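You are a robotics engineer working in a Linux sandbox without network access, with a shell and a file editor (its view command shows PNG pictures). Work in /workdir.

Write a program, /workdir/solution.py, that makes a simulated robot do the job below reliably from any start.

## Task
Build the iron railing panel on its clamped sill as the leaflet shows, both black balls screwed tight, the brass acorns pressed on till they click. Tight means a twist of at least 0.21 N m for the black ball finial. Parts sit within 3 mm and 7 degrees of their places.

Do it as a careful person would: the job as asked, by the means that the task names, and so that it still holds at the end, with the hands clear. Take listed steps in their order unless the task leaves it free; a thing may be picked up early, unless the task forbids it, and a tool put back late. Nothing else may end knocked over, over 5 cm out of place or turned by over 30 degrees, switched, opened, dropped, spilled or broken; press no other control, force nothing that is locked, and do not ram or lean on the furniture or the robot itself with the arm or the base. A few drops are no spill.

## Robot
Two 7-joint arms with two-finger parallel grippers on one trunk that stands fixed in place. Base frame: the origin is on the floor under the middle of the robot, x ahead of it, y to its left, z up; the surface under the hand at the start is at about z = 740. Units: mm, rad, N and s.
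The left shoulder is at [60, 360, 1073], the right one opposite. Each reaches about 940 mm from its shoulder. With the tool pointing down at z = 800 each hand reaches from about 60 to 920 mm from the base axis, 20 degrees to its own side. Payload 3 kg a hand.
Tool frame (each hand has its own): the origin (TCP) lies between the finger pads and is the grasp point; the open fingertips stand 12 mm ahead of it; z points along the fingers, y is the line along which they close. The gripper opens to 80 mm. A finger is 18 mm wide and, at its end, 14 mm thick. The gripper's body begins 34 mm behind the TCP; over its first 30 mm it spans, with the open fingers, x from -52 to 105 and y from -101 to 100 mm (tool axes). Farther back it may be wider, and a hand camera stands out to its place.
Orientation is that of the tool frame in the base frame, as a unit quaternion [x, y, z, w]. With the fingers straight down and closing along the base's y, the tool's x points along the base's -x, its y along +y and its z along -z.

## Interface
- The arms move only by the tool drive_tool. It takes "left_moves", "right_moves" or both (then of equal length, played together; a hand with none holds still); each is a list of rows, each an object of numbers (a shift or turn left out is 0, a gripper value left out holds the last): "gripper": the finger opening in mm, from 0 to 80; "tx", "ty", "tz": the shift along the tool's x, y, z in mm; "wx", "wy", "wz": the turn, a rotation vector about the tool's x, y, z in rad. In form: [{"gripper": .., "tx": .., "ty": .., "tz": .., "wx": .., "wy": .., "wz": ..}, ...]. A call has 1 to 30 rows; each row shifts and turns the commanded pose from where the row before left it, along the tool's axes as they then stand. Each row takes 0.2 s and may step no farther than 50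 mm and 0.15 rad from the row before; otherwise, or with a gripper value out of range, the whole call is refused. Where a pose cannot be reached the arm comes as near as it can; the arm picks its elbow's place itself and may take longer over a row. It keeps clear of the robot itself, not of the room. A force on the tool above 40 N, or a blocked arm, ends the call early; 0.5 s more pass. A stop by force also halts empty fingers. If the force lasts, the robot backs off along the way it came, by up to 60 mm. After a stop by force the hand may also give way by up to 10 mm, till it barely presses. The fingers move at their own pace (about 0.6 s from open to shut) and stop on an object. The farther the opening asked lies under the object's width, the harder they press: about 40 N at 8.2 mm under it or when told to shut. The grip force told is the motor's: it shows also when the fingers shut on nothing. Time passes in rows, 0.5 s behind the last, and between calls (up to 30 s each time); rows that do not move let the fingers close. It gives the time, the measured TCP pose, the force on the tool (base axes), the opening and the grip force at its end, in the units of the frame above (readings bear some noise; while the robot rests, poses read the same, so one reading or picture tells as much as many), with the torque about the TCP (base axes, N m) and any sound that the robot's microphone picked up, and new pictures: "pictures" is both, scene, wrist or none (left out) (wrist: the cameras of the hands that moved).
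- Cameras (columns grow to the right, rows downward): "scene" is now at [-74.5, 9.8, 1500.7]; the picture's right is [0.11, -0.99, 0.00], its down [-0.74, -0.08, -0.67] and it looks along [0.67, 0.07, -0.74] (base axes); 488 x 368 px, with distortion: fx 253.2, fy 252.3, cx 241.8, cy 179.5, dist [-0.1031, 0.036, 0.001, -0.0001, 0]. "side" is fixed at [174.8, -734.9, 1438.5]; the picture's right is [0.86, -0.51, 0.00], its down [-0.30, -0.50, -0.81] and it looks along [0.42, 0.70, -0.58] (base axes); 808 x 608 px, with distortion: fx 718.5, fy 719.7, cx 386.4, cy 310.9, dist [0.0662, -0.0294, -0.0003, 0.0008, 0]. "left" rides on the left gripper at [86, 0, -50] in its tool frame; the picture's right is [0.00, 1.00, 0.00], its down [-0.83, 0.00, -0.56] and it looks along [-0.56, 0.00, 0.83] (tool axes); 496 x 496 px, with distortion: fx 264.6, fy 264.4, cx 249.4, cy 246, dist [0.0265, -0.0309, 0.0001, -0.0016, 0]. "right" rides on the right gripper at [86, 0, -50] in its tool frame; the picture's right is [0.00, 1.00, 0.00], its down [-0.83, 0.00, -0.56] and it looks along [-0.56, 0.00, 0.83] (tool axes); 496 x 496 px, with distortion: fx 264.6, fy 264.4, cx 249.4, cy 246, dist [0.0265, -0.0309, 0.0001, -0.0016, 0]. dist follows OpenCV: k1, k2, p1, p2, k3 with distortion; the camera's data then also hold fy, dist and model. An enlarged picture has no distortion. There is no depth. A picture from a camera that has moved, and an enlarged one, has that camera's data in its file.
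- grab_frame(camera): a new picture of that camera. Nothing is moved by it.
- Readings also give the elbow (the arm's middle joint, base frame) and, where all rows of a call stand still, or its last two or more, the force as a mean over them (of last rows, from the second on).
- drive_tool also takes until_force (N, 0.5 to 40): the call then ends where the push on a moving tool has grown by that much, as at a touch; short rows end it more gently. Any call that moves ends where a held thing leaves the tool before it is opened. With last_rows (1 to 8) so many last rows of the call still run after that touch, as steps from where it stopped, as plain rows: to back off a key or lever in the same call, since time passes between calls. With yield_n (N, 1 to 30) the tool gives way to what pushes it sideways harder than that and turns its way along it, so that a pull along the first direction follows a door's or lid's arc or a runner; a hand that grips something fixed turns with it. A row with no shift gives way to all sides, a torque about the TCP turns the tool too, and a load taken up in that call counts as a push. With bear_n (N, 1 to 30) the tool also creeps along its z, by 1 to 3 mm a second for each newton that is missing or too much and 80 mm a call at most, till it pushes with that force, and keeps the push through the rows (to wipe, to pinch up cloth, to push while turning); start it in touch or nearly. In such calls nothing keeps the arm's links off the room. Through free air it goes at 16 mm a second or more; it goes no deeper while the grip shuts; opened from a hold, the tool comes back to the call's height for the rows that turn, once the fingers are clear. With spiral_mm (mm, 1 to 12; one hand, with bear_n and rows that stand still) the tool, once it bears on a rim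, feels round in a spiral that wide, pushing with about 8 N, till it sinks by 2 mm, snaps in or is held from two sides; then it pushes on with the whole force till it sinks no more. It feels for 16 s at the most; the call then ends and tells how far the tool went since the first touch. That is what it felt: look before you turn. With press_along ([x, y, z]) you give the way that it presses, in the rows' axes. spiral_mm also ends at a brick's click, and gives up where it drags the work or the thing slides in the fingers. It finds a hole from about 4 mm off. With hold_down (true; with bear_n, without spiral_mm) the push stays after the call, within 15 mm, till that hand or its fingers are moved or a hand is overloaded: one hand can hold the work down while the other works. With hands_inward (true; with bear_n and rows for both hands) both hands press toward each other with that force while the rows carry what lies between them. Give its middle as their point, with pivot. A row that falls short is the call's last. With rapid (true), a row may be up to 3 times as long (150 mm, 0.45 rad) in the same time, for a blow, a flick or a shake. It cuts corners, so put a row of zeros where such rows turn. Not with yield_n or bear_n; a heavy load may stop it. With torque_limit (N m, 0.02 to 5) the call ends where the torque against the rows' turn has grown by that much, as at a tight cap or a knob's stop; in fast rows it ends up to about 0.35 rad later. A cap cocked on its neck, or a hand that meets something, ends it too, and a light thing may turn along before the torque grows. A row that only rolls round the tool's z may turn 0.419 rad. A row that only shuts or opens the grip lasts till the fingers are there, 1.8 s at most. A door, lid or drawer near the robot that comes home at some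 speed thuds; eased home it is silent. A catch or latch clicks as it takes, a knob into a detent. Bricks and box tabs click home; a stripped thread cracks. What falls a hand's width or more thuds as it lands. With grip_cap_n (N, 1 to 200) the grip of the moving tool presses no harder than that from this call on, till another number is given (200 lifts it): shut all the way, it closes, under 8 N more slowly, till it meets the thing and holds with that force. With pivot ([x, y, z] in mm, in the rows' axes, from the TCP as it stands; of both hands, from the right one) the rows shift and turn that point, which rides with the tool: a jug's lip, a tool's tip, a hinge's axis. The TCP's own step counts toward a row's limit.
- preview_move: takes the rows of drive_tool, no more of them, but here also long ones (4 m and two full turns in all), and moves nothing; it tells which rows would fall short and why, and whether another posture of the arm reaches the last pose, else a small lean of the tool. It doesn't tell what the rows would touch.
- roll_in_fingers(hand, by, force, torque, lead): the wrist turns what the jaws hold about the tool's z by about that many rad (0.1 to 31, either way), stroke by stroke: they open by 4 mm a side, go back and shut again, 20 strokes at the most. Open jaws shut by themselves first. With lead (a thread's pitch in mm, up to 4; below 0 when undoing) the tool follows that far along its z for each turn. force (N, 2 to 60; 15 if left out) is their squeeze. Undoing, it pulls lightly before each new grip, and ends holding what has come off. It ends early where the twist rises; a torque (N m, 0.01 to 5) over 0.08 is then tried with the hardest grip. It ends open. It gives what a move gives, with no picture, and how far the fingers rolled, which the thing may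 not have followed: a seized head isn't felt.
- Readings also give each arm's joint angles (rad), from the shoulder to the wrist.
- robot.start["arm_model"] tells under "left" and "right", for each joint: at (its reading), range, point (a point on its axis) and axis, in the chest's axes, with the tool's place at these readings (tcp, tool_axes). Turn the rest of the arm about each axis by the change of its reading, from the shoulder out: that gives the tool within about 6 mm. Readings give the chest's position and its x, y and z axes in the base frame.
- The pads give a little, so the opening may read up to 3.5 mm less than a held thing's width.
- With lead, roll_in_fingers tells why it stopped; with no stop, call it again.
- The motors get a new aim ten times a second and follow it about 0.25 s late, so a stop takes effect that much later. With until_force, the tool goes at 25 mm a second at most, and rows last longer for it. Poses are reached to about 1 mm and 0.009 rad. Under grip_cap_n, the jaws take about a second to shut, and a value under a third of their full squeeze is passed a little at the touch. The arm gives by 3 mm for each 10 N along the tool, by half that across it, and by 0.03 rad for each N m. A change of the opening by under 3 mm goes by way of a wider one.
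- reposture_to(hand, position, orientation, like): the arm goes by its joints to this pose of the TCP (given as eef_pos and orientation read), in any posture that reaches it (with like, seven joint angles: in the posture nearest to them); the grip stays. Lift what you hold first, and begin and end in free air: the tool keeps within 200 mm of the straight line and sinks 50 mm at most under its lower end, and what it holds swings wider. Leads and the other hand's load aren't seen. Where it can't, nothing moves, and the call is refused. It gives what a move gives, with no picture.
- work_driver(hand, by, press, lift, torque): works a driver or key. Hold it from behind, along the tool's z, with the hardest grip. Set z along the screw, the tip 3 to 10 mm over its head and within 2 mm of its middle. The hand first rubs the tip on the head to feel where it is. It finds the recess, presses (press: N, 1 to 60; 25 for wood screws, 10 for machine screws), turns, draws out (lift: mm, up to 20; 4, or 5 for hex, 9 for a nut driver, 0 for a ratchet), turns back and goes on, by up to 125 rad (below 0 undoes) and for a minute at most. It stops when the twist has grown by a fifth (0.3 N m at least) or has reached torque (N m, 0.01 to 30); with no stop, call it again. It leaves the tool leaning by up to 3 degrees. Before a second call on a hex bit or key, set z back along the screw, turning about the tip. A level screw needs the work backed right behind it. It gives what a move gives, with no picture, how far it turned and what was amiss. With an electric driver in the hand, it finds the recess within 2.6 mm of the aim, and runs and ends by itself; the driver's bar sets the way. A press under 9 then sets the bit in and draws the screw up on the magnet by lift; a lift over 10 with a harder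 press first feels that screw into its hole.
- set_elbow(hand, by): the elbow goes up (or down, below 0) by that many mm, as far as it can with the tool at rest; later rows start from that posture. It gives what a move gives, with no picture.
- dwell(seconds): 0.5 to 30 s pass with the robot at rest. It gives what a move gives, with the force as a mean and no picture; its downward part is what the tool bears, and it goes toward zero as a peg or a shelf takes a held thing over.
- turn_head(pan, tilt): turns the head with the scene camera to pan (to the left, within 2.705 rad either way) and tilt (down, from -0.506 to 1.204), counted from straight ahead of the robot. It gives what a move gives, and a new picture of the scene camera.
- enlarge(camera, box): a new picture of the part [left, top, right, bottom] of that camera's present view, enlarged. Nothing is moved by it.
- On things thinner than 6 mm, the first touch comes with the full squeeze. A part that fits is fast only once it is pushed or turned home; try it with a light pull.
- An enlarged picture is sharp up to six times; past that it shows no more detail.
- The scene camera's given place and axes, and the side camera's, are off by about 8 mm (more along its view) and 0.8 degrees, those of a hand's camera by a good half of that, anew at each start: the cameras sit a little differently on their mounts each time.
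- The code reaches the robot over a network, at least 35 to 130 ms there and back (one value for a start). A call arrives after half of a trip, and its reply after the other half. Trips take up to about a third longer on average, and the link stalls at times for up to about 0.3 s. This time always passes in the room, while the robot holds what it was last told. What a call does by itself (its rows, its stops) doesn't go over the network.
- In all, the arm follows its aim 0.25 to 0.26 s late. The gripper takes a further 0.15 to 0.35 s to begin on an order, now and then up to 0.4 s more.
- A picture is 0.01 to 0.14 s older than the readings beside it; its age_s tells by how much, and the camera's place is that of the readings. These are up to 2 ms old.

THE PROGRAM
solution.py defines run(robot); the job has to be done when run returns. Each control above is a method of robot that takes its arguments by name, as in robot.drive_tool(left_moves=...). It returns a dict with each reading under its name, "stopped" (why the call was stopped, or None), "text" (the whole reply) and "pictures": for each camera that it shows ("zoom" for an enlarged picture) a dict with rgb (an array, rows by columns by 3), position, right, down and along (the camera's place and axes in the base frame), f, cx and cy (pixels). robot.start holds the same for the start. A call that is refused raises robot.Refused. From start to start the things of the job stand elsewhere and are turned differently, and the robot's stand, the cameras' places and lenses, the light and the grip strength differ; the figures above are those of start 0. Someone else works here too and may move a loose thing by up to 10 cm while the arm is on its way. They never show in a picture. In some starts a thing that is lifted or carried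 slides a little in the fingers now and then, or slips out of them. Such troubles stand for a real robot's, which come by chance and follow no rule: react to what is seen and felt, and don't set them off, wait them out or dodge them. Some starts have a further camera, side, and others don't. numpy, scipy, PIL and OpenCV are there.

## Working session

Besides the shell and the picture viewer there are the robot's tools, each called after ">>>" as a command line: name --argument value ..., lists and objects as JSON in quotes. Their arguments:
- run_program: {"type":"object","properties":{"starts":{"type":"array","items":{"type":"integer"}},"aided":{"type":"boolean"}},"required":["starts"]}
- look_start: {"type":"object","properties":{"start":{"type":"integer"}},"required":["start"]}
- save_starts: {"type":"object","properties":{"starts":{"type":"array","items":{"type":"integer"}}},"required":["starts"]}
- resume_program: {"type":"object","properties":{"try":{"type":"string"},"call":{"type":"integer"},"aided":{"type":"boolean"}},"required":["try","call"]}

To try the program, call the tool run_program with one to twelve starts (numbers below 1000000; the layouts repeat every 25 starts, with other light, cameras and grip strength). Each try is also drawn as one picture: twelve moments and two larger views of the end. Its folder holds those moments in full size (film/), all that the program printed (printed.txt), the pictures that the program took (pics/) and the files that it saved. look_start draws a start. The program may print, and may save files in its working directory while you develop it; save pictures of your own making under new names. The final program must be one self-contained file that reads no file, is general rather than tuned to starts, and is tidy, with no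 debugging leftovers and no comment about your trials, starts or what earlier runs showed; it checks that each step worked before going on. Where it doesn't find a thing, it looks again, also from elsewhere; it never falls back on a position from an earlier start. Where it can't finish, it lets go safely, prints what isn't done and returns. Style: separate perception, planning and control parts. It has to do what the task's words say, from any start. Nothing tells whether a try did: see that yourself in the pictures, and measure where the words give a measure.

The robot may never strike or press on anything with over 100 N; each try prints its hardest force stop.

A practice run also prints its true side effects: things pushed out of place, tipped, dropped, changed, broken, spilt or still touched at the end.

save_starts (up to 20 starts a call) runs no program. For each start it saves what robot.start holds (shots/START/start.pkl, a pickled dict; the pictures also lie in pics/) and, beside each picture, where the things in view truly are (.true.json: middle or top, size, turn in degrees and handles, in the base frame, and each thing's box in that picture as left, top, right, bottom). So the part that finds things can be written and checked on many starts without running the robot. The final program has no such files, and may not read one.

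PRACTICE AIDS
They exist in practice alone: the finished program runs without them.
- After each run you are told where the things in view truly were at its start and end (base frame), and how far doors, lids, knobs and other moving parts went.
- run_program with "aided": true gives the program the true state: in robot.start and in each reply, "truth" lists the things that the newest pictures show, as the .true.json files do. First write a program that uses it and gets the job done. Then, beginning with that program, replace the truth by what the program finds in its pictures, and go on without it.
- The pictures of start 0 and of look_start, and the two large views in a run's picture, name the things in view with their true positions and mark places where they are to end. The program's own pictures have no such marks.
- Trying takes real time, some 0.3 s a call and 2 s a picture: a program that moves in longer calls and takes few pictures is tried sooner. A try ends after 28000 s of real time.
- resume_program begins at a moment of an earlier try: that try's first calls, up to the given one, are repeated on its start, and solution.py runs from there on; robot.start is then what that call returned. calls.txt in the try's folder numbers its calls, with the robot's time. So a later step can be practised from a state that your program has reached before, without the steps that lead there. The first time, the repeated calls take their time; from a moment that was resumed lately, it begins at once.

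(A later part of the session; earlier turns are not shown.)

```bash
cd /workdir; cat src/30_views.py src/33_calibration.py
```

```text
# ======================================================================
# Perception: pictures and outlines
# ======================================================================

CAMERA_TILT = np.arctan2(0.5623, 0.8269)
CAMERA_MOUNT = pose((86, 0, -50), axes_from((-np.sin(CAMERA_TILT), 0, np.cos(CAMERA_TILT)),
                                            (-np.cos(CAMERA_TILT), 0, -np.sin(CAMERA_TILT))))


def colour_tone(image, colour):
    """Below 0 where a picture, scaled so that the table is white, shows this colour."""
    r, g, b = np.moveaxis(image, -1, 0)
    if colour == "iron":
        return np.maximum((r - 0.55 * np.minimum(b, 0.9) - 0.2) / 0.1, (g - 1.35 * r - 0.07) / 0.05)
    if colour == "brass":
        return (b - 0.62 * g + 0.04) / 0.12
    if colour == "walnut":
        return np.maximum(g - 0.68, 2 * (b - 0.97 * r)) / 0.12
    return np.maximum(1.17 * r - b, 0.6 - r) / 0.12


class View:
    """A picture with its camera. `image` is scaled so that the bare table is (1, 1, 1);
    `robot` holds the robot's boxes at that moment: all of them, and the dark ones."""

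    def __init__(self, image, frame, lens, distortion=(0, 0, 0, 0, 0), valid=None, robot=None):
        self.image, self.frame, self.robot = image, frame, robot
        self.lens = np.array(lens, float)
        self.distortion = np.array(distortion, float)
        self.height, self.width = image.shape[:2]
        self.valid = np.ones((self.height, self.width), bool) if valid is None else valid
        self._tones = {}

    @property
    def eye(self):
        return self.frame[:3, 3]

    def tone(self, colour):
        if colour not in self._tones:
            self._tones[colour] = colour_tone(self.image, colour).astype(np.float32)
        return self._tones[colour]

    def depth(self, points):
        return (np.asarray(points) - self.eye) @ self.frame[:3, 2]

    def scale(self, point):
        """Pixels per mm at that point."""
        return self.lens[0] / max(self.depth(point), 1.0)

    def project(self, points):
        local = (np.asarray(points, float) - self.eye) @ self.frame[:3, :3]
        flat = local[..., :2] / np.maximum(local[..., 2:], 1.0)
        if self.distortion.any():
            k1, k2, p1, p2, _ = self.distortion
            x, y = flat[..., 0], flat[..., 1]
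            square = np.minimum(x * x + y * y, 2.0)
            gain = 1 + k1 * square + k2 * square ** 2
            flat = np.stack([x * gain + 2 * p1 * x * y + p2 * (square + 2 * x * x),
                             y * gain + p1 * (square + 2 * y * y) + 2 * p2 * x * y], axis=-1)
        return flat * self.lens[:2] + self.lens[2:]

    def shows(self, points, border=0):
        pixels = self.project(points)
        inside = (pixels >= border) & (pixels <= (self.width - 1 - border, self.height - 1 - border))
        return inside.all(axis=-1) & (self.depth(points) > 10)

    def rays(self, pixels):
        fx, fy, cx, cy = self.lens
        flat = cv2.undistortPoints(np.array(pixels, float).reshape(-1, 1, 2),
                                   np.array([[fx, 0, cx], [0, fy, cy], [0, 0, 1]]), self.distortion).reshape(-1, 2)
        rays = np.c_[flat, np.ones(len(flat))] @ self.frame[:3, :3].T
        return rays / np.linalg.norm(rays, axis=1, keepdims=True)

    def flattened(self, centre, half, pixel):
        """The level plane through `centre` as a camera at the same place would see it looking
        straight down: columns run along x, rows against y, `pixel` mm apart."""
        columns, rows = (int(round(h / pixel)) for h in np.broadcast_to(half, 2))
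        x, y = np.meshgrid(np.arange(-columns, columns + 1) * pixel, np.arange(rows, -rows - 1, -1) * pixel)
        points = np.stack([x, y, np.zeros_like(x)], axis=-1) + centre
        pixels = self.project(points).astype(np.float32)
        spread = 0.4 * pixel * self.scale(centre)
        image = cv2.GaussianBlur(self.image, (0, 0), spread) if 0.6 < spread < 6 else self.image
        image = cv2.remap(image, pixels[..., 0], pixels[..., 1], cv2.INTER_LINEAR)
        focal = (self.eye[2] - centre[2]) / pixel
        offset = (self.eye - centre) / pixel
        return View(image, pose(self.eye, np.diag([1.0, -1.0, -1.0])),
                    (focal, focal, columns + offset[0], rows - offset[1]), valid=self.shows(points, 1),
                    robot=self.robot)

    def paint(self, canvas, pieces, frame, value=255, zoom=1):
        """Fills the outlines of convex pieces; returns each one's corners in order round it."""
        points = apply(frame, np.vstack(pieces))
        ahead = self.depth(points) > 5
        pixels = np.clip((self.project(points) + 0.5) * zoom - 0.5, -30000, 30000).astype(np.float32)
        rings, first = [], 0
        for piece in pieces:
            mine = slice(first, first + len(piece))
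            first += len(piece)
            order = cv2.convexHull(pixels[mine], returnPoints=False)[:, 0] if ahead[mine].all() else []
            if len(order):
                cv2.fillConvexPoly(canvas, np.round(pixels[mine][order] * 16).astype(np.int32), value, cv2.LINE_8, 4)
            rings.append(piece[order])
        return rings

    def silhouette(self, shape, frame):
        """The share of each pixel that the shape covers."""
        canvas = np.zeros((self.height * 3, self.width * 3), np.uint8)
        self.paint(canvas, shape.pieces + shape.rough, frame, zoom=3)
        return cv2.resize(canvas, (self.width, self.height), interpolation=cv2.INTER_AREA).astype(np.float32) / 255

    def distances(self, boxes, stride=4):
        """For each pixel the distance to the nearest box, from rays `stride` pixels apart."""
        columns, rows = -(-self.width // stride), -(-self.height // stride)
        grid = np.stack(np.meshgrid(np.arange(columns), np.arange(rows)), axis=-1) * stride + (stride - 1) / 2
        nearest = ray_hits(self.eye, self.rays(grid), boxes).reshape(rows, columns).astype(np.float32)
        nearest = cv2.erode(nearest, cv2.getStructuringElement(cv2.MORPH_CROSS, (3, 3)))
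        return np.repeat(np.repeat(nearest, stride, axis=0), stride, axis=1)[:self.height, :self.width]


def ray_hits(eye, rays, boxes):
    """How far each ray goes before it enters a box."""
    nearest = np.full(len(rays), 1e6)
    size, offset = boxes.half + boxes.radius[:, None], boxes.centre - eye
    bound, distance = (size ** 2).sum(axis=1), (offset ** 2).sum(axis=1)
    ray, box = np.nonzero((distance - np.maximum(rays @ offset.T, 0) ** 2 < bound))
    start = -np.einsum("mi,mij->mj", offset, boxes.axes)[box]
    way = np.einsum("pi,pij->pj", rays[ray], boxes.axes[box])
    way[np.abs(way) < 1e-9] = 1e-9
    one, two = (-size[box] - start) / way, (size[box] - start) / way
    enter, leave = np.minimum(one, two).max(axis=1), np.maximum(one, two).min(axis=1)
    hit = (enter < leave) & (enter > 0)
    np.minimum.at(nearest, ray[hit], enter[hit])
    return nearest


@dataclass
class Sight:
    """A view, the pixels in it that can tell something about the thing looked for, and the
    boxes that this thing may stand in or behind."""
    view: View
    open: np.ndarray
    screens: Boxes

    def evidence(self, colour):
        return np.clip(-self.view.tone(colour), -1, 1) * self.open

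    def outline(self, shape, frame):
        points, normals = outline(self.view, shape, frame)
        way = apply(frame, points) - self.view.eye
        length = np.linalg.norm(way, axis=1)
        bare = ray_hits(self.view.eye, way / length[:, None], self.screens) > length - 1.0
        return points[bare], normals[bare]


def sample(image, pixels):
    pixels = np.asarray(pixels, np.float32)
    rows = pixels.reshape(len(pixels), -1, 2)
    values = cv2.remap(image, rows[..., 0], rows[..., 1], cv2.INTER_LINEAR, borderMode=cv2.BORDER_CONSTANT)
    return values.reshape(pixels.shape[:-1])


def outline(view, shape, frame):
    """Points of the shape that lie on its outline in the view, and the outward normals there."""
    canvas = np.zeros((view.height * 2, view.width * 2), np.uint8)
    rings = view.paint(canvas, shape.pieces + shape.rough, frame, zoom=2)[:len(shape.pieces)]
    rings = [ring for ring in rings if len(ring) > 2]
    if not rings:
        return np.zeros((0, 3)), np.zeros((0, 2))
    first, last = np.vstack(rings), np.vstack([np.roll(ring, -1, axis=0) for ring in rings])
    way = view.project(apply(frame, last)) - view.project(apply(frame, first))
    length = np.linalg.norm(way, axis=1)
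    spacing = max(2.5, view.scale(apply(frame, shape.middle)) * shape.reach / 45)
    count = np.minimum(np.round(length / spacing + 0.15), 200).astype(int)
    edge = np.repeat(np.arange(len(first)), count)
    if not len(edge):
        return np.zeros((0, 3)), np.zeros((0, 2))
    share = (np.arange(len(edge)) - np.repeat(np.cumsum(count) - count, count) + 0.5) / count[edge]
    points = first[edge] + share[:, None] * (last - first)[edge]
    normals = (way[:, ::-1] * (1, -1) / np.maximum(length, 1e-9)[:, None])[edge]
    pixels = view.project(apply(frame, points))
    clear = np.ones(len(points), bool)
    for out in (1.3, 2.6):
        clear &= sample(canvas, (pixels + out * normals) * 2 + 0.5) < 100
    return points[clear], normals[clear]


def find_edges(sight, colour, pixels, normals, reach):
    """For outline points: how far outward the colour's border lies, and which of them can be seen."""
    steps = np.arange(-reach - 3, reach + 4)
    line = pixels[:, None] + steps[None, :, None] * normals[:, None]
    aside = normals[:, None, ::-1] * (1, -1)
    tone = np.clip(sight.view.tone(colour), -1.6, 4.0)
    profile = sum(sample(tone, line + k * aside) for k in (-1, 0, 1)) / 3
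    open_line = sample(sight.open.astype(np.uint8) * 255, line) > 250
    seen = open_line[:, reach + 1:reach + 6].all(axis=1)
    rise = (profile[:, 4:] - profile[:, :-4] + 1.5 * (profile[:, 3:-1] - profile[:, 1:-3])) / 2.5
    inner = rise[:, 1:-1]
    usable = open_line[:, 5:-1] & open_line[:, 3:-3] & (inner >= rise[:, 2:]) & (inner >= rise[:, :-2])
    usable &= np.minimum(profile[:, :-6], profile[:, 1:-5]) < 0.4
    weight = np.where(usable, np.sqrt(np.maximum(inner, 0)), 0) * np.exp(-0.5 * (steps[3:-3] / (reach + 1)) ** 2)
    best = weight.argmax(axis=1)
    index = np.arange(len(pixels))
    a, b, c = rise[index, best], rise[index, best + 1], rise[index, best + 2]
    offset = best - reach + np.clip(0.5 * (a - c) / np.minimum(a - 2 * b + c, -1e-6), -0.5, 0.5)
    return np.where(seen & (b > 0.3) & (weight[index, best] > 0), offset, np.nan), seen


@dataclass
class Fit:
    """A pose, the share of the outline that could be seen, and how well that agrees, from 0 to 1."""
    frame: np.ndarray
    seen: float
    match: float

    def good(self, match, seen=0.1):
        return self.match >= match and self.seen >= seen


def fit_outline(shape, frame, sights, freedom, farthest):
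    """Moves the shape till its outlines lie on the colour's borders in all sights.

    `freedom` is a 6 x n matrix of the steps (shift and turn of the shape's middle, base axes)
    by which the true pose may well differ from the given one. Borders are looked for up to
    `farthest` mm off at first."""
    centre = apply(frame, shape.middle)

    def posed(amounts):
        step = freedom @ amounts
        return shifted(turned_about(frame, centre, step[3:]), step[:3])

    amounts = np.zeros(freedom.shape[1])
    for reach in [1.2 * farthest, *np.geomspace(1.2 * farthest, 1.2, int(4 + np.log2(farthest))), 1.2]:
        here, found = posed(amounts), []
        for sight in sights:
            points, normals = sight.outline(shape, here)
            if not len(points):
                continue
            scale = sight.view.scale(centre)
            pixels = sight.view.project(apply(here, points))
            offset, _ = find_edges(sight, shape.colour, pixels, normals, int(max(2, reach * scale)))
            ok = np.isfinite(offset)
            found.append((sight.view, points[ok], normals[ok], (pixels * normals).sum(axis=1)[ok] + offset[ok],
                          max(0.6, 0.3 * reach * scale)))

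        def misses(values):
            moved = posed(values)
            return np.concatenate([np.zeros(0)] + [((view.project(apply(moved, points)) * normals).sum(axis=1) - aims)
                                                   / spread for view, points, normals, aims, spread in found])

        for _ in range(3):
            miss = misses(amounts)
            slope = np.column_stack([(misses(amounts + 1e-3 * e) - miss) / 1e-3 for e in np.eye(len(amounts))])
            weight = 0.3 / (1 + miss ** 2) ** 1.5
            amounts = amounts - np.linalg.solve(slope.T @ (weight[:, None] * slope) + np.eye(len(amounts)),
                                                slope.T @ (weight * miss) + amounts)
    return judge(shape, posed(amounts), sights)


def judge(shape, frame, sights):
    total = seen_count = agree = 0
    for sight in sights:
        points, normals = sight.outline(shape, frame)
        if not len(points):
            continue
        slack = max(1.6, sight.view.scale(apply(frame, shape.middle)) * (0.7 + shape.reach / 300))
        offset, seen = find_edges(sight, shape.colour, sight.view.project(apply(frame, points)), normals,
                                  int(slack) + 1)
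        total += len(points)
        seen_count += seen.sum()
        agree += np.nansum(1 / (1 + (offset / slack) ** 4))
    return Fit(frame, seen_count / max(total, 1), agree / max(seen_count, 1))


def freedom_of(shift, turn, axes=None):
    """Steps of so many mm along, and rad about, three axes."""
    axes = np.eye(3) if axes is None else axes
    steps = np.zeros((6, 6))
    steps[:3, :3] = axes * np.broadcast_to(shift, 3)
    steps[3:, 3:] = axes * np.broadcast_to(turn, 3)
    return steps


def match_templates(shape, poses, flats, pixel, half):
    """The best (score, pose) of these poses when shifted by up to `half` mm along flattened sights."""
    best = (-1.0, None)
    masked, rim = (0.0, 60 / pixel) if shape is LEAFLET else (-0.5, max(1.5, 2.0 / pixel))
    evidence = [np.where(flat.open, flat.evidence(shape.colour), masked).astype(np.float32) for flat in flats]
    anchor = apply(poses[0], shape.middle)
    for frame in poses:
        score = 0
        for flat, signs in zip(flats, evidence):
            template, corner = template_of(flat.view, shape, frame, rim)
            spot = flat.view.project(np.r_[anchor[:2], flat.view.eye[2] - flat.view.lens[0] * pixel])
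            origin = tuple(int(v) for v in np.round(spot - corner))
            score = score + cv2.filter2D(signs, -1, template, anchor=origin, borderType=cv2.BORDER_REPLICATE)
        score /= 2 * len(flats)
        row, column = (size // 2 for size in score.shape)
        span = int(half / pixel)
        _, peak, _, at = cv2.minMaxLoc(score[row - span:row + span + 1, column - span:column + span + 1])
        if peak > best[0]:
            best = (peak, shifted(frame, np.r_[(np.array(at) - span) * (pixel, -pixel), 0]))
    return best


def template_of(view, shape, frame, rim):
    """The shape's silhouette with a negative rim round it, and the pixel of its top left corner."""
    points = apply(frame, shape.points)
    foot = np.r_[apply(frame, shape.middle)[:2], points[:, 2].min()]
    pixels = view.project(np.vstack([points, foot, foot + EZ * 30, foot - EZ * 30]))
    corner = np.floor(pixels.min(axis=0) - 2 * rim - 2)
    width, height = (np.ceil(pixels.max(axis=0) + 2 * rim + 2) - corner).astype(int)
    small = View(np.zeros((height, width), np.uint8), view.frame, view.lens - np.r_[0, 0, corner])
    inside = small.silhouette(shape, frame)
    away = cv2.distanceTransform((inside < 0.4).astype(np.uint8), cv2.DIST_L2, 3)
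    around = ((away > 1.2) & (away <= 1.2 + rim)).astype(np.float32)
    return inside / inside.sum() - around / around.sum(), corner
# ======================================================================
# Perception: the sill and the cameras' mounts
# ======================================================================

def picture_frame(picture):
    return pose(picture["position"], axes_from(picture["along"], picture["down"]))


def picture_view(picture, frame, white=(1, 1, 1), robot=None):
    lens = (picture["f"], picture.get("fy", picture["f"]), picture["cx"], picture["cy"])
    image = np.asarray(picture["rgb"], np.float32) / np.asarray(white, np.float32)
    return View(image, frame, lens, picture.get("dist", np.zeros(5)), robot=robot)


def table_colour(pixels):
    """The colour of the bare wood among these pixels, or None if it is not most of them."""
    if len(pixels) < 150:
        return None
    r, g, b = pixels.T + 1
    wood = pixels[(g > 1.06 * b) & (g < 1.7 * b) & (r > 0.95 * g) & (r < 1.4 * g)]
    if len(wood) < 0.35 * len(pixels):
        return None
    return np.median(wood[wood[:, 1] >= np.percentile(wood[:, 1], 30)], axis=0)


def hole_centres(sill):
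    return apply(sill, [(0, HOLE_PITCH * k, SILL_HEIGHT) for k in range(-4, 5)])


def find_sill(view, centre, half, headings, pixel):
    """(score, pose) of the sill near `centre`, by its red plate, dark bar, holes and clamps."""
    flat = view.flattened(centre + EZ * SILL_HEIGHT, half, pixel)
    image = np.where(flat.valid[..., None], np.minimum(flat.image, 1.15), 1).astype(np.float32)
    holes = [slab(11, 11, SILL_HEIGHT, SILL_HEIGHT, (0, HOLE_PITCH * k)) for k in range(-4, 5)]
    layers = (([SILL_PLATE], (0.8, 0.42, 0.45)), (SILL.pieces[:1], (0.36, 0.4, 0.52)),
              (holes, (0.1, 0.1, 0.12)), (SILL.pieces[1:], (0.8, 0.92, 1.15)))
    best = (-1.0, None)
    for heading in headings:
        frame = pose(centre, rotation(EZ * heading))
        pixels = flat.project(apply(frame, SILL.points))
        corner = np.floor(pixels.min(axis=0) - 10 / pixel)
        width, height = (np.ceil(pixels.max(axis=0) + 10 / pixel) - corner).astype(int)
        if width >= flat.width or height >= flat.height:
            continue
        canvas = np.ones((height * 3, width * 3, 3), np.float32)
        small = View(canvas[::3, ::3], flat.frame, flat.lens - np.r_[0, 0, corner])
        for pieces, colour in layers:
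            small.paint(canvas, pieces, frame, colour, zoom=3)
        template = cv2.resize(canvas, (width, height), interpolation=cv2.INTER_AREA)
        _, score, _, spot = cv2.minMaxLoc(cv2.matchTemplate(sill_features(image), sill_features(template),
                                                            cv2.TM_CCOEFF_NORMED))
        if score > best[0]:
            best = (score, shifted(frame, np.r_[(spot - corner) * (pixel, -pixel), 0]))
    return best


def sill_features(image):
    r, g, b = np.moveaxis(image, -1, 0)
    return np.dstack([g, 2.5 * (r - g), b - g]).astype(np.float32)


def spot_holes(view, sill, reach):
    """(index, pixel) of the sill's holes that show clearly within `reach` mm of where they should."""
    pixel, rim = 0.4, 22
    steps = np.abs(np.arange(-rim, rim + 1)) * pixel
    template = np.clip((np.maximum(steps[:, None], steps[None]) - 5.5) / 0.8, -0.5, 0.5).astype(np.float32)
    heading = np.degrees(np.arctan2(sill[1, 0], sill[0, 0]))
    template = cv2.warpAffine(template, cv2.getRotationMatrix2D((rim, rim), heading, 1), template.shape,
                              borderMode=cv2.BORDER_REPLICATE)
    found = []
    for index, centre in enumerate(hole_centres(sill)):
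        if not view.shows(centre, 10 * view.scale(centre)):
            continue
        flat = view.flattened(centre, reach + rim * pixel, pixel)
        score = cv2.matchTemplate(np.log(flat.image[..., 1] + flat.image[..., 2] + 0.1), template,
                                  cv2.TM_CCOEFF_NORMED)
        row, column = np.unravel_index(score.argmax(), score.shape)
        if score[row, column] < 0.72 or min(row, column) < 1 or max(row, column) > len(score) - 2:
            continue
        shift = [at + 0.5 * (a - c) / (a - 2 * b + c) - (len(score) - 1) / 2
                 for at, (a, b, c) in ((column, score[row, column - 1:column + 2]), (row, score[row - 1:row + 2, column]))]
        found.append((index, view.project(centre + np.r_[shift[0], -shift[1], 0] * pixel)))
    return found


def calibrate(shots, sill):
    """From (view, frame as given) of the sill by one hand: (the mount's correction, the sill's pose, error in mm)."""
    def unpack(values):
        return pose(values[:3], rotation(values[3:6])), pose(sill[:3, 3] + values[6:9],
                                                             rotation(EZ * values[9]) @ sill[:3, :3])

    def aim_views(values):
        mount, frame = unpack(values)
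        for view, given in shots:
            view.frame = given @ mount
        return frame

    spread = np.array([5, 5, 5, 0.008, 0.008, 0.008, 20, 20, 5, 0.05])
    values = np.zeros(10)
    for reach in (16, 4):
        frame = aim_views(values)
        spotted = [spot_holes(view, frame, reach) for view, _ in shots]
        if sum(len(holes) >= 3 for holes in spotted) < 3:
            return None

        def misses(trial):
            centres = hole_centres(aim_views(trial))
            return np.concatenate([(view.project(centres[index]) - pixel) / view.scale(centres[index]) / 0.15
                                   for (view, _), holes in zip(shots, spotted) for index, pixel in holes]
                                  + [trial / spread])

        values = least_squares(misses, values, x_scale=spread, loss="soft_l1").x
        result = least_squares(misses, values, x_scale=spread, loss="cauchy", f_scale=2.0)
        values = result.x
    return (*unpack(values), 0.15 * float(np.percentile(np.abs(result.fun[:-10]), 75)))
```

```bash
cd /workdir; cat src/36_bench.py src/40_kinematics.py src/45_planner.py
```

```text
# ======================================================================
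# Perception: what lies where on the bench
# ======================================================================

class Bench:
    """The bench, placed by the sill, with the things known on it."""

    def __init__(self, sill):
        self.sill = Thing(SILL, sill, "fixed")
        self.things = [self.sill]
        self.mistakes = []

    @property
    def frame(self):
        return self.sill.frame

    @property
    def level(self):
        return self.frame[2, 3]

    def point(self, x, y, z=0.0):
        return apply(self.frame, (x, y, z))

    def local(self, points):
        return apply(inverse(self.frame), points)

    def inside(self, points):
        """How far points lie within the table's edges."""
        x, y = np.moveaxis(self.local(points)[..., :2], -1, 0)
        return np.minimum(np.minimum(x - BENCH_TOP[0], BENCH_TOP[1] - x), np.minimum(y - BENCH_TOP[2], BENCH_TOP[3] - y))

    def present(self, skip=()):
        return [t for t in self.things if t.state not in ("missing", "held") and t not in skip]

    def of(self, shape, state):
        return [t for t in self.things if t.shape is shape and t.state == state]

    def table_boxes(self):
        return Boxes.spanning([(*BENCH_TOP, -60, 0)]).placed(self.frame)

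    def room_boxes(self):
        return Boxes.joined([Boxes.spanning(FENCES).placed(self.frame), Boxes.spanning([ROBOT_PLATE, HEAD_POLE])])

    def thing_boxes(self, skip=()):
        return Boxes.joined(t.boxes() for t in self.present(skip))

    def obstacles(self, skip=()):
        return Boxes.joined([self.table_boxes(), self.room_boxes(), self.thing_boxes(skip)])

    def ground(self, point, shape):
        """The point under this one that a thing of this shape would rest on."""
        tops = Boxes.joined(t.boxes() for t in self.things if t.shape in (RACK, BLOCK) and shape in KIT + (BAR, POST))
        drop = ray_hits(np.r_[point[:2], self.level + 100], -EZ[None], tops)[0]
        return np.r_[point[:2], self.level + max(0.0, 100 - drop) + (6.0 if shape is RAIL else 0.0)]

    def sight(self, view, colour, point, reach, skip=(), on_table=False):
        """The view with all masked that hides a thing at `point` or could be mistaken for it."""
        others = self.present(skip)
        alike = [t for t in others if t.shape.colour == colour or (colour == "walnut" and t.shape.colour == "iron")]
        solid, dark = view.robot
        front = view.distances(Boxes.joined([solid] + [t.boxes() for t in others if t not in alike and t is not self.sill]))
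        grid = np.stack(np.meshgrid(np.linspace(0, view.width - 1, 40), np.linspace(0, view.height - 1, 40)), axis=-1)
        rays = view.rays(grid)
        sink = np.maximum(-rays[:, 2], 1e-3)

        def spread(values):
            return sample(values.reshape(40, 40).astype(np.float32), np.stack(np.meshgrid(
                np.linspace(0, 39, view.width), np.linspace(0, 39, view.height)), axis=-1))

        limit = np.maximum(view.eye[2] - point[2], 0) / sink if view.eye[2] > point[2] + 30 else np.full(len(rays), 1e4)
        blocked = front < spread(np.minimum(limit, np.linalg.norm(point - view.eye) + reach / 2))
        if colour == "iron":
            blocked |= view.distances(dark) < 1e5
        if on_table:
            blocked |= spread(self.inside(view.eye + rays * ((view.eye[2] - self.level) / sink)[:, None])) < 3
        canvas = np.zeros(blocked.shape, np.uint8)
        for thing in alike:
            view.paint(canvas, thing.shape.pieces + thing.shape.rough, thing.frame)
        grow = 2 * int(np.clip(0.9 * view.scale(point), 1, 3)) + 1
        screens = Boxes.joined(t.boxes() for t in others if t.shape in (SILL, RACK, BLOCK, RAIL))
        return Sight(view, view.valid & ~blocked & (cv2.dilate(canvas, np.ones((grow, grow), np.uint8)) == 0), screens)

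    def sights_of(self, thing, views):
        return [self.sight(view, thing.shape.colour, thing.middle, thing.shape.reach, [thing])
                for view in views if view.shows(thing.points).mean() > 0.1]

    def candidates(self, shape, views, centre, half, rests, headings=None):
        """For each way of resting the best (score, pose) of the shape within `half` mm of `centre`."""
        pixel = 2.5 if shape is RAIL else float(np.clip(shape.reach / 32, 1.0, 4.0))
        ground = self.ground(centre, shape)
        spot = ground + EZ * apply(rests[0], shape.middle)[2]
        near = [view for view in views if view.shows(spot, -0.5 * half * view.scale(spot)) and view.eye[2] > spot[2] + 60]
        tall = shape is LEAFLET
        flats = [self.sight(view.flattened(spot, half + shape.reach * (1.5 if tall else 1), pixel), shape.colour, spot,
                            shape.reach, on_table=not tall) for view in near]
        flats = sorted(flats, key=lambda flat: -flat.open.sum() * (flat.view.eye[2] - spot[2]) ** 2
                       / np.linalg.norm(flat.view.eye - spot) ** 3)[:3]
        if sum((flat.evidence(shape.colour) > 0).sum() for flat in flats) * pixel ** 2 < 100:
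            return []
        found = []
        for rest in rests:
            period = shape.period if abs(rest[2, 2]) > 0.99 else 2 * np.pi
            turns = np.arange(0, period + 1e-6, np.clip(3.5 * pixel / shape.reach, 0.03, 0.4))
            poses = [pose(ground, rotation(EZ * heading)) @ rest
                     for heading in (turns if headings is None else headings)]
            found.append(match_templates(shape, poses, flats, pixel, half))
        return sorted(found, key=lambda entry: -entry[0])

    def refine(self, thing, views, shift=4.0, turn=0.15, free=False):
        """A fit of the thing's pose; one that stands upright stays so unless it is let `free`."""
        if thing.frame[2, 2] > 0.99999 and thing.shape is not RAIL and not free:
            freedom = freedom_of((shift, shift, 0), (0, 0, turn))
        else:
            freedom = freedom_of(shift, turn)
        return fit_outline(thing.shape, thing.frame, self.sights_of(thing, views), freedom, shift)

    def find_fixture(self, shape, views, centre, half, swing):
        """The fit of a fixed thing within `half` mm of a point and `swing` rad of the sill's heading."""
        headings = heading_of(self.frame) + np.arange(-swing, swing + 0.01, 0.05)
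        for _ in range(2):
            found = self.candidates(shape, views, centre, half, shape.rests, headings)
            if not found:
                return Fit(pose(centre), 0.0, 0.0)
            centre, half = found[0][1][:3, 3], half / 3
        return self.refine(Thing(shape, found[0][1]), views, shape.reach / 15 + 2, 0.02 + swing / 5)

    def polish(self, thing, views):
        """The best fit from the thing's pose and from poses rolled, raised or lowered from it."""
        best = self.refine(thing, views)
        if thing.shape in (RAIL, SCROLL) and best.match < 0.9:
            long_axis = thing.frame[:3, 1 if thing.shape is RAIL else 2]
            sights = self.sights_of(thing, views)
            for roll, rise in ((0, 6), (0, -4), (0.45, 3), (-0.45, 3), (0.9, 5), (-0.9, 5), (1.57, 6)):
                start = shifted(turned_about(thing.frame, thing.middle, roll * long_axis), EZ * rise)
                fit = fit_outline(thing.shape, start, sights, freedom_of(4.0, 0.15), 4.0)
                if fit.match > best.match + 0.01 and fit.seen > 0.6 * best.seen:
                    best = fit
        return Fit(self.rested(thing.shape, best.frame), best.seen, best.match)

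    def rested(self, shape, frame):
        """The pose laid flat where it nearly is so on the table or the battens, and never sunk into the table."""
        middle, heights = apply(frame, shape.middle), apply(frame, shape.points)[:, 2]
        axis = frame[:3, np.abs(frame[2, :3]).argmax()]
        flat = turned_about(frame, middle, np.cross(axis * np.sign(axis[2]), EZ))
        for base in (self.level, self.level + BATTEN.points[:, 2].max()):
            flat = shifted(flat, EZ * (base - apply(flat, shape.points)[:, 2].min()))
            if np.abs(apply(flat, shape.points)[:, 2] - heights).max() < 2.2:
                return flat
        return shifted(frame, EZ * max(0.0, self.level - heights.min()))

    def stains(self, colour, views, skip=()):
        """The spots of this colour on the table that no known thing explains, the largest first."""
        pixel = 3.0
        centre = self.point(np.mean(BENCH_TOP[:2]), 0, 12)
        flats = [self.sight(view.flattened(centre, (380, 630), pixel), colour, centre, 3000, skip, True) for view in views]
        share = sum(flat.evidence(colour) for flat in flats) / np.maximum(sum(flat.open.astype(int) for flat in flats), 1)
        solid = cv2.morphologyEx((share > 0.05).astype(np.uint8), cv2.MORPH_OPEN, np.ones((2, 2), np.uint8))
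        heat = cv2.GaussianBlur(solid.astype(np.float32), (0, 0), 14 / pixel)
        spots = []
        while heat.max() > 0.1 and len(spots) < 30:
            row, column = np.unravel_index(heat.argmax(), heat.shape)
            spots.append(centre + pixel * np.array([column - heat.shape[1] // 2, heat.shape[0] // 2 - row, 0]))
            cv2.circle(heat, (int(column), int(row)), int(45 / pixel), 0.0, -1)
        return spots

    def search(self, shape, views, spot, half, rests):
        """The best fit of the shape lying near the spot; the usual way of resting is favoured."""
        best, lead = Fit(np.eye(4), 0.0, 0.0), 0.0
        for score, frame in self.candidates(shape, views, spot, half, rests)[:3]:
            if score > 0.05:
                fit = self.refine(Thing(shape, frame), views, 5.0, 0.2)
                merit = fit.match + (0.12 if frame[2, 2] > 0.99999 else 0.0)
                if fit.seen > 0.12 and merit > lead and self.can_lie(shape, fit.frame):
                    best, lead = fit, merit
        return best

    def can_lie(self, shape, frame):
        """Whether the pose is neither sunk into the bench nor shared with another part."""
        core = Boxes.spanning([(0,) * 6]).placed(pose(apply(frame, shape.middle)))
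        parts = Boxes.joined(thing.boxes() for thing in self.present() if thing.state != "fixed")
        return core.gaps(self.obstacles()).min() > -1 and shape.boxes.placed(frame).gaps(parts).min() > -7

    def locate(self, views):
        """Looks for the missing parts in the views."""
        for shape, usual in ((RAIL, True), (BALL, True), (ACORN, True), (SCROLL, True), (POST, True), (BAR, True),
                             (SCROLL, False), (BALL, False), (ACORN, False)):
            wanted, fits = self.of(shape, "missing"), []
            for spot in self.stains(shape.colour, views) if wanted else ():
                if any(np.linalg.norm(apply(fit.frame, shape.middle) - spot) < shape.reach for fit in fits):
                    continue
                fit = self.search(shape, views, spot, max(25.0, 0.85 * shape.reach), shape.rests[:1 if usual else None])
                middle = apply(fit.frame, shape.middle)
                if fit.good(0.5) and not any(other is shape and np.linalg.norm(place - middle) < 8
                                             for other, place in self.mistakes):
                    fits.append(fit)
                if sum(fit.match > 0.8 for fit in fits) >= len(wanted):
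                    break
            for fit in sorted(fits, key=lambda fit: -fit.match):
                log('  found?', shape.name, self.local(apply(fit.frame, shape.middle)), '%.2f %.2f' % (fit.seen, fit.match))
                if wanted and self.can_lie(shape, fit.frame):
                    part = wanted.pop()
                    part.frame, part.state, part.views = fit.frame, "loose", []
                    part.frame = self.polish(part, views).frame
# ======================================================================
# Planning: the arms' kinematics
# ======================================================================

EASY_POSTURE = np.array([0.2, 0.0, 0.0, 2.2, 0.0, 1.0, -0.5])
POSTURE_WEIGHT = np.array([0.6, 0.6, 1.0, 0.2, 0.6, 0.2, 0.1])
JOINT_MARGIN = 0.1


class Chain:
    """One arm's joints and link volumes, from the model that the robot gives."""

    def __init__(self, model, chest):
        self.rest = np.array(model["at"], float)
        self.low, self.high = np.array(model["range"], float).T
        self.points = apply(chest, model["point"])
        self.axes = np.array([chest[:3, :3] @ unit(a) for a in model["axis"]])
        tool_axes = np.array(model["tool_axes"], float)
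        self.tool = chest @ pose(model["tcp"], axes_from(tool_axes[2], tool_axes[1]))
        self.skew = np.array([np.cross(np.eye(3), a) for a in self.axes])
        self.links = self._link_volumes()

    def _link_volumes(self):
        shoulder, _, upper, elbow, wrist, _, hub = self.points
        hinge, side = self.axes[3], -self.axes[5]
        forward = unit(self.axes[4] * np.sign(self.axes[4] @ (wrist - elbow)))
        root = wrist + forward * ((elbow - wrist) @ forward)
        back = -self.tool[:3, 2]
        axle = self.tool[:3, 3] + back * ((wrist - self.tool[:3, 3]) @ back)
        return [(1, Boxes.capsule(shoulder + 0.4 * (upper - shoulder), upper, 66)),
                (2, Boxes.capsule(elbow - 55 * hinge, elbow + 55 * hinge, 62)),
                (3, Boxes.capsule(root + 30 * forward, wrist - 200 * forward, 66)),
                (4, Boxes.capsule(wrist - 190 * forward + 55 * side, wrist + 85 * side, 48)),
                (4, Boxes.capsule(wrist - 5 * side, wrist + 70 * side, 52)),
                (5, Boxes.capsule(axle + 40 * back, axle - 55 * back, 52))]

    def frames(self, joints):
        """The motion of each link from the model's posture, for rows of joint angles."""
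        change = np.atleast_2d(joints) - self.rest
        turn = (np.eye(3) + np.sin(change)[..., None, None] * self.skew
                + (1 - np.cos(change))[..., None, None] * (self.skew @ self.skew))
        out = np.zeros(change.shape + (4, 4))
        out[..., :3, :3] = turn
        out[..., :3, 3] = self.points - (turn @ self.points[..., None])[..., 0]
        out[..., 3, 3] = 1
        for k in range(1, 7):
            out[:, k] = out[:, k - 1] @ out[:, k]
        return out

    def tools(self, joints):
        return self.frames(joints)[:, 6] @ self.tool

    def solve(self, goal, seeds, rounds=40, ease=0.0):
        """Joint angles near the seeds that reach the goal, and which of them do."""
        joints = np.array(np.atleast_2d(seeds), float)
        low, high = self.low + JOINT_MARGIN, self.high - JOINT_MARGIN
        for count in range(rounds + 1):
            frames = self.frames(joints)
            tools = frames[:, 6] @ self.tool
            miss = np.hstack([(goal[..., :3, 3] - tools[:, :3, 3]) / 300,
                              turn_vector(goal[..., :3, :3] @ tools[:, :3, :3].transpose(0, 2, 1))])
            error = np.linalg.norm(miss, axis=1)
            if count == rounds or (not ease and error.max() < 1e-3):
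                break
            axes = (frames[..., :3, :3] @ self.axes[..., None])[..., 0]
            points = (frames[..., :3, :3] @ self.points[..., None])[..., 0] + frames[..., :3, 3]
            jacobian = np.concatenate([np.cross(axes, tools[:, None, :3, 3] - points) / 300, axes], axis=2)
            square = jacobian.transpose(0, 2, 1) @ jacobian + 2e-3 * np.eye(6)
            drift = np.zeros_like(joints)
            if count < rounds - 10:
                drift = ease * POSTURE_WEIGHT * (EASY_POSTURE - joints)
            wanted = miss[..., None] - jacobian.transpose(0, 2, 1) @ drift[..., None]
            step = drift + (jacobian @ np.linalg.solve(square, wanted))[..., 0]
            step *= np.minimum(1, 0.5 / np.maximum(np.abs(step).max(axis=1, keepdims=True), 1e-9))
            joints = np.clip(joints + step, low, high)
        return joints, error < 5e-3

    def strain(self, joints):
        """How awkward each posture is."""
        room = np.minimum(joints - self.low, self.high - joints)
        return ((POSTURE_WEIGHT * (joints - EASY_POSTURE) ** 2).sum(axis=-1)
                + 30 * (np.maximum(0, 0.4 - room) ** 2).sum(axis=-1))
# ======================================================================
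# Planning: free postures and routes
# ======================================================================

SIDES = ("left", "right")
OTHER = {"left": "right", "right": "left"}
TRAVEL_ROOM = 18.0
ARM_ROOM = 12.0


class Trouble(Exception):
    """A step did not work; the message says what was found."""


def finger_boxes(opening):
    spans = []
    for sign in (-1, 1):
        inner = opening / 2
        spans += [(-9.5, 9.5, sign * inner, sign * (inner + 14.5), -6, 12.3),
                  (-10.5, 10.5, sign * (inner + 5), sign * (inner + 22), -17, -6),
                  (-11, 11, sign * (inner + 11), sign * (inner + 27), -34, -17)]
    return Boxes.spanning(spans)


PALM = Boxes.spanning([(-17, 17, -98, 98, -112, -40, 6),
                       (-53, -20, -18, 18, -83, -44),
                       (70, 110, -15, 15, -80, -43),
                       (20, 80, -8, 8, -98, -62),
                       (-5, 5, -5, 5, -190, -135, 41),
                       (-28, 28, 0, 92, -160, -112)])


def hand_boxes(opening):
    return Boxes.joined([finger_boxes(opening), PALM])


@dataclass
class Limb:
    """What the planner knows of one arm."""
    chain: Chain
    joints: np.ndarray
    tool: np.ndarray
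    opening: float = 80.0
    load: Boxes = field(default_factory=lambda: Boxes.spanning([]))

    def hand(self, opening=None):
        return Boxes.joined([hand_boxes(self.opening if opening is None else opening), self.load])

    def link_boxes(self, joints=None):
        frames = self.chain.frames(self.joints if joints is None else joints)
        return [boxes.placed(frames[:, link]) for link, boxes in self.chain.links]


@dataclass
class Plan:
    """A posture at the first of some tool poses, from which the others are reached straight."""
    cost: float
    joints: np.ndarray
    tools: list
    tag: object = None


class Planner:
    """Finds postures and joint-space routes that keep an arm off the room and the other arm."""

    def __init__(self, limbs):
        self.limbs = limbs
        self.random = np.random.default_rng(0)

    def body(self, side, joints=None, with_load=True):
        """The boxes of an arm with its hand, as it stands or in another posture."""
        limb = self.limbs[side]
        tool = limb.tool if joints is None else limb.chain.tools(joints)
        hand = limb.hand() if with_load else hand_boxes(limb.opening)
        return Boxes.joined(limb.link_boxes(joints) + [hand.placed(tool)])

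    def arm_room(self, side, joints, obstacles):
        """The least distance from the arm's links to the obstacles, for each posture."""
        sets = self.limbs[side].link_boxes(joints)
        return Boxes.joined(sets).gaps(obstacles).reshape(len(sets), -1).min(axis=0)

    def hand_room(self, side, tools, obstacles, hand=None):
        """The least distance from the hand and its load to the obstacles, for each tool pose."""
        hand = self.limbs[side].hand() if hand is None else hand
        return hand.placed(tools).gaps(obstacles, 40.0).reshape(-1, len(hand)).min(axis=1)

    def room(self, side, joints, obstacles):
        tools = self.limbs[side].chain.tools(joints)
        return np.minimum(self.arm_room(side, joints, obstacles), self.hand_room(side, tools, obstacles))

    def postures(self, side, tools, obstacles, tries=20):
        """(cost, joints), best first, of postures at the first tool pose from which straight
        moves through the others stay within the joints' ranges and keep the links clear."""
        limb = self.limbs[side]
        chain = limb.chain
        seeds = EASY_POSTURE + self.random.normal(size=(tries, 7)) * [0.5, 0.4, 0.5, 0.3, 0.7, 0.4, 0.0]
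        seeds[:, 6] = np.linspace(chain.low[6] + 0.3, chain.high[6] - 0.3, tries)
        eased, ok = chain.solve(tools[0], np.vstack([limb.joints, seeds]), ease=0.25)
        loose, loose_ok = chain.solve(tools[0], np.vstack([limb.joints, seeds]), rounds=25)
        first = np.vstack([eased[ok], loose[loose_ok]])
        if not len(first):
            return []
        first = first[np.unique(np.round(first / 0.12), axis=0, return_index=True)[1]]
        joints, good = first, np.ones(len(first), bool)
        strain, room = chain.strain(first), self.arm_room(side, first, obstacles)
        good &= room > TRAVEL_ROOM + 2
        for tool in sampled_line(tools, 40.0, 0.2)[1:]:
            moved, ok = chain.solve(tool, joints, rounds=8)
            good &= ok & (np.abs(moved - joints).max(axis=1) < 0.5)
            joints = moved
            strain = np.maximum(strain, chain.strain(joints))
            room = np.minimum(room, self.arm_room(side, joints, obstacles))
        good &= room > ARM_ROOM
        cost = strain + 0.04 * ((first - limb.joints) ** 2).sum(axis=1) + 0.03 * np.maximum(0, 60 - room)
        return [(cost[k], first[k]) for k in np.argsort(cost) if good[k]]

    def choose(self, side, options, obstacles, keep=3, most=40):
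        """The best plan for options (cost, tool poses, tag), or None; the first pose must be in free air."""
        options = sorted(options, key=lambda option: option[0])
        if not options:
            return None
        free = self.hand_room(side, np.array([tools[0] for _, tools, _ in options]), obstacles) > TRAVEL_ROOM
        plans = []
        for cost, tools, tag in list(itertools.compress(options, free))[:most]:
            if len(plans) >= keep or (plans and cost > min(plan.cost for plan in plans)):
                break
            postures = self.postures(side, tools, obstacles)
            if postures:
                plans.append(Plan(cost + postures[0][0], postures[0][1], tools, tag))
        return min(plans, key=lambda plan: plan.cost, default=None)

    def follows(self, side, tools, obstacles):
        """Whether the arm can go straight through these tool poses from its present posture."""
        limb = self.limbs[side]
        joints = limb.joints[None]
        for tool in sampled_line(tools, 40.0, 0.2):
            moved, ok = limb.chain.solve(tool, joints, rounds=8)
            if not ok[0] or np.abs(moved - joints).max() > 0.5 or self.arm_room(side, moved, obstacles)[0] < ARM_ROOM:
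                return False
            joints = moved
        return True

    def route(self, side, goal, obstacles, patience, inside=None):
        """Joint-space waypoints from the present posture to the goal, or None.

        `inside` tells how far points lie within an area that the tool is to stay over."""
        start = self.limbs[side].joints
        chain = self.limbs[side].chain
        ends = self.room(side, np.array([start, goal]), obstacles)
        border = inside and min(90.0, inside(chain.tools([start, goal])[:, :3, 3]).min() - 15)

        def free(a, b):
            count = int(np.abs(a - b).max() / 0.035) + 2
            joints = np.linspace(a, b, count)
            if inside and inside(chain.tools(joints)[:, :3, 3]).min() < border:
                return False
            need = np.full(count, TRAVEL_ROOM)
            for end, room in zip((start, goal), ends):
                need = np.minimum(need, room - 1 + 40 * np.abs(joints - end).max(axis=1))
            return all((self.room(side, joints[k::4], obstacles) >= need[k::4]).all() for k in range(min(4, count)))

        if free(start, goal):
            return [goal]
        tools = chain.tools([start, goal])
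        for height in (0, 60, 120, 200):
            top = tools[:, 2, 3].max() + height
            rise = [chain.solve(shifted(tool, EZ * (top - tool[2, 3])), q)[0][0] for tool, q in zip(tools, (start, goal))]
            for shares in ((), (0.25, 0.5, 0.75)):
                path = [start, rise[0]] + [self._on_line(chain, *rise, share) for share in shares] + [rise[1], goal]
                if all(free(a, b) for a, b in zip(path, path[1:])):
                    return shortened(path, free)[1:]
        path = self._grow_trees(chain, start, goal, free, patience)
        return None if path is None else shortened(path, free)[1:]

    @staticmethod
    def _on_line(chain, a, b, share):
        """The posture between two others, with the tool pulled onto the straight line between them."""
        joints = a + share * (b - a)
        first, last, tool = chain.tools([a, b, joints])
        return chain.solve(pose(between(first, last, share)[:3, 3], tool[:3, :3]), joints, rounds=10)[0][0]

    def _grow_trees(self, chain, start, goal, free, patience):
        trees = [[(start, None)], [(goal, None)]]
        for count in range(patience):
            mine, theirs = trees[count % 2], trees[1 - count % 2]
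            share = self.random.random()
            middle = (start * share + goal * (1 - share) + 0.5 * EASY_POSTURE) / 1.5
            aim = np.clip(middle + self.random.normal(size=7) * 0.6, chain.low + 0.2, chain.high - 0.2)
            near = min(mine, key=lambda node: np.linalg.norm(node[0] - aim))
            new = near[0] + (aim - near[0]) * min(1, 0.7 / np.linalg.norm(aim - near[0]))
            if not free(near[0], new):
                continue
            mine.append((new, near))
            far = min(theirs, key=lambda node: np.linalg.norm(node[0] - new))
            if free(new, far[0]):
                path = lineage(mine[-1])[::-1] + lineage(far)
                return path if count % 2 == 0 else path[::-1]
        return None


def lineage(node):
    return [] if node is None else [node[0]] + lineage(node[1])


def shortened(path, free):
    out, at = [path[0]], 0
    while at < len(path) - 1:
        at = next(k for k in range(len(path) - 1, at, -1) if k == at + 1 or free(path[at], path[k]))
        out.append(path[at])
    return out


def sampled_line(tools, step, turn):
    """Poses along straight moves through the given ones, the first included."""
    out = [tools[0]]
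    for a, b in zip(tools, tools[1:]):
        distance, angle = apart(a, b)
        count = max(1, int(np.ceil(max(distance / step, angle / turn))))
        out += [between(a, b, (k + 1) / count) for k in range(count)]
    return out
```

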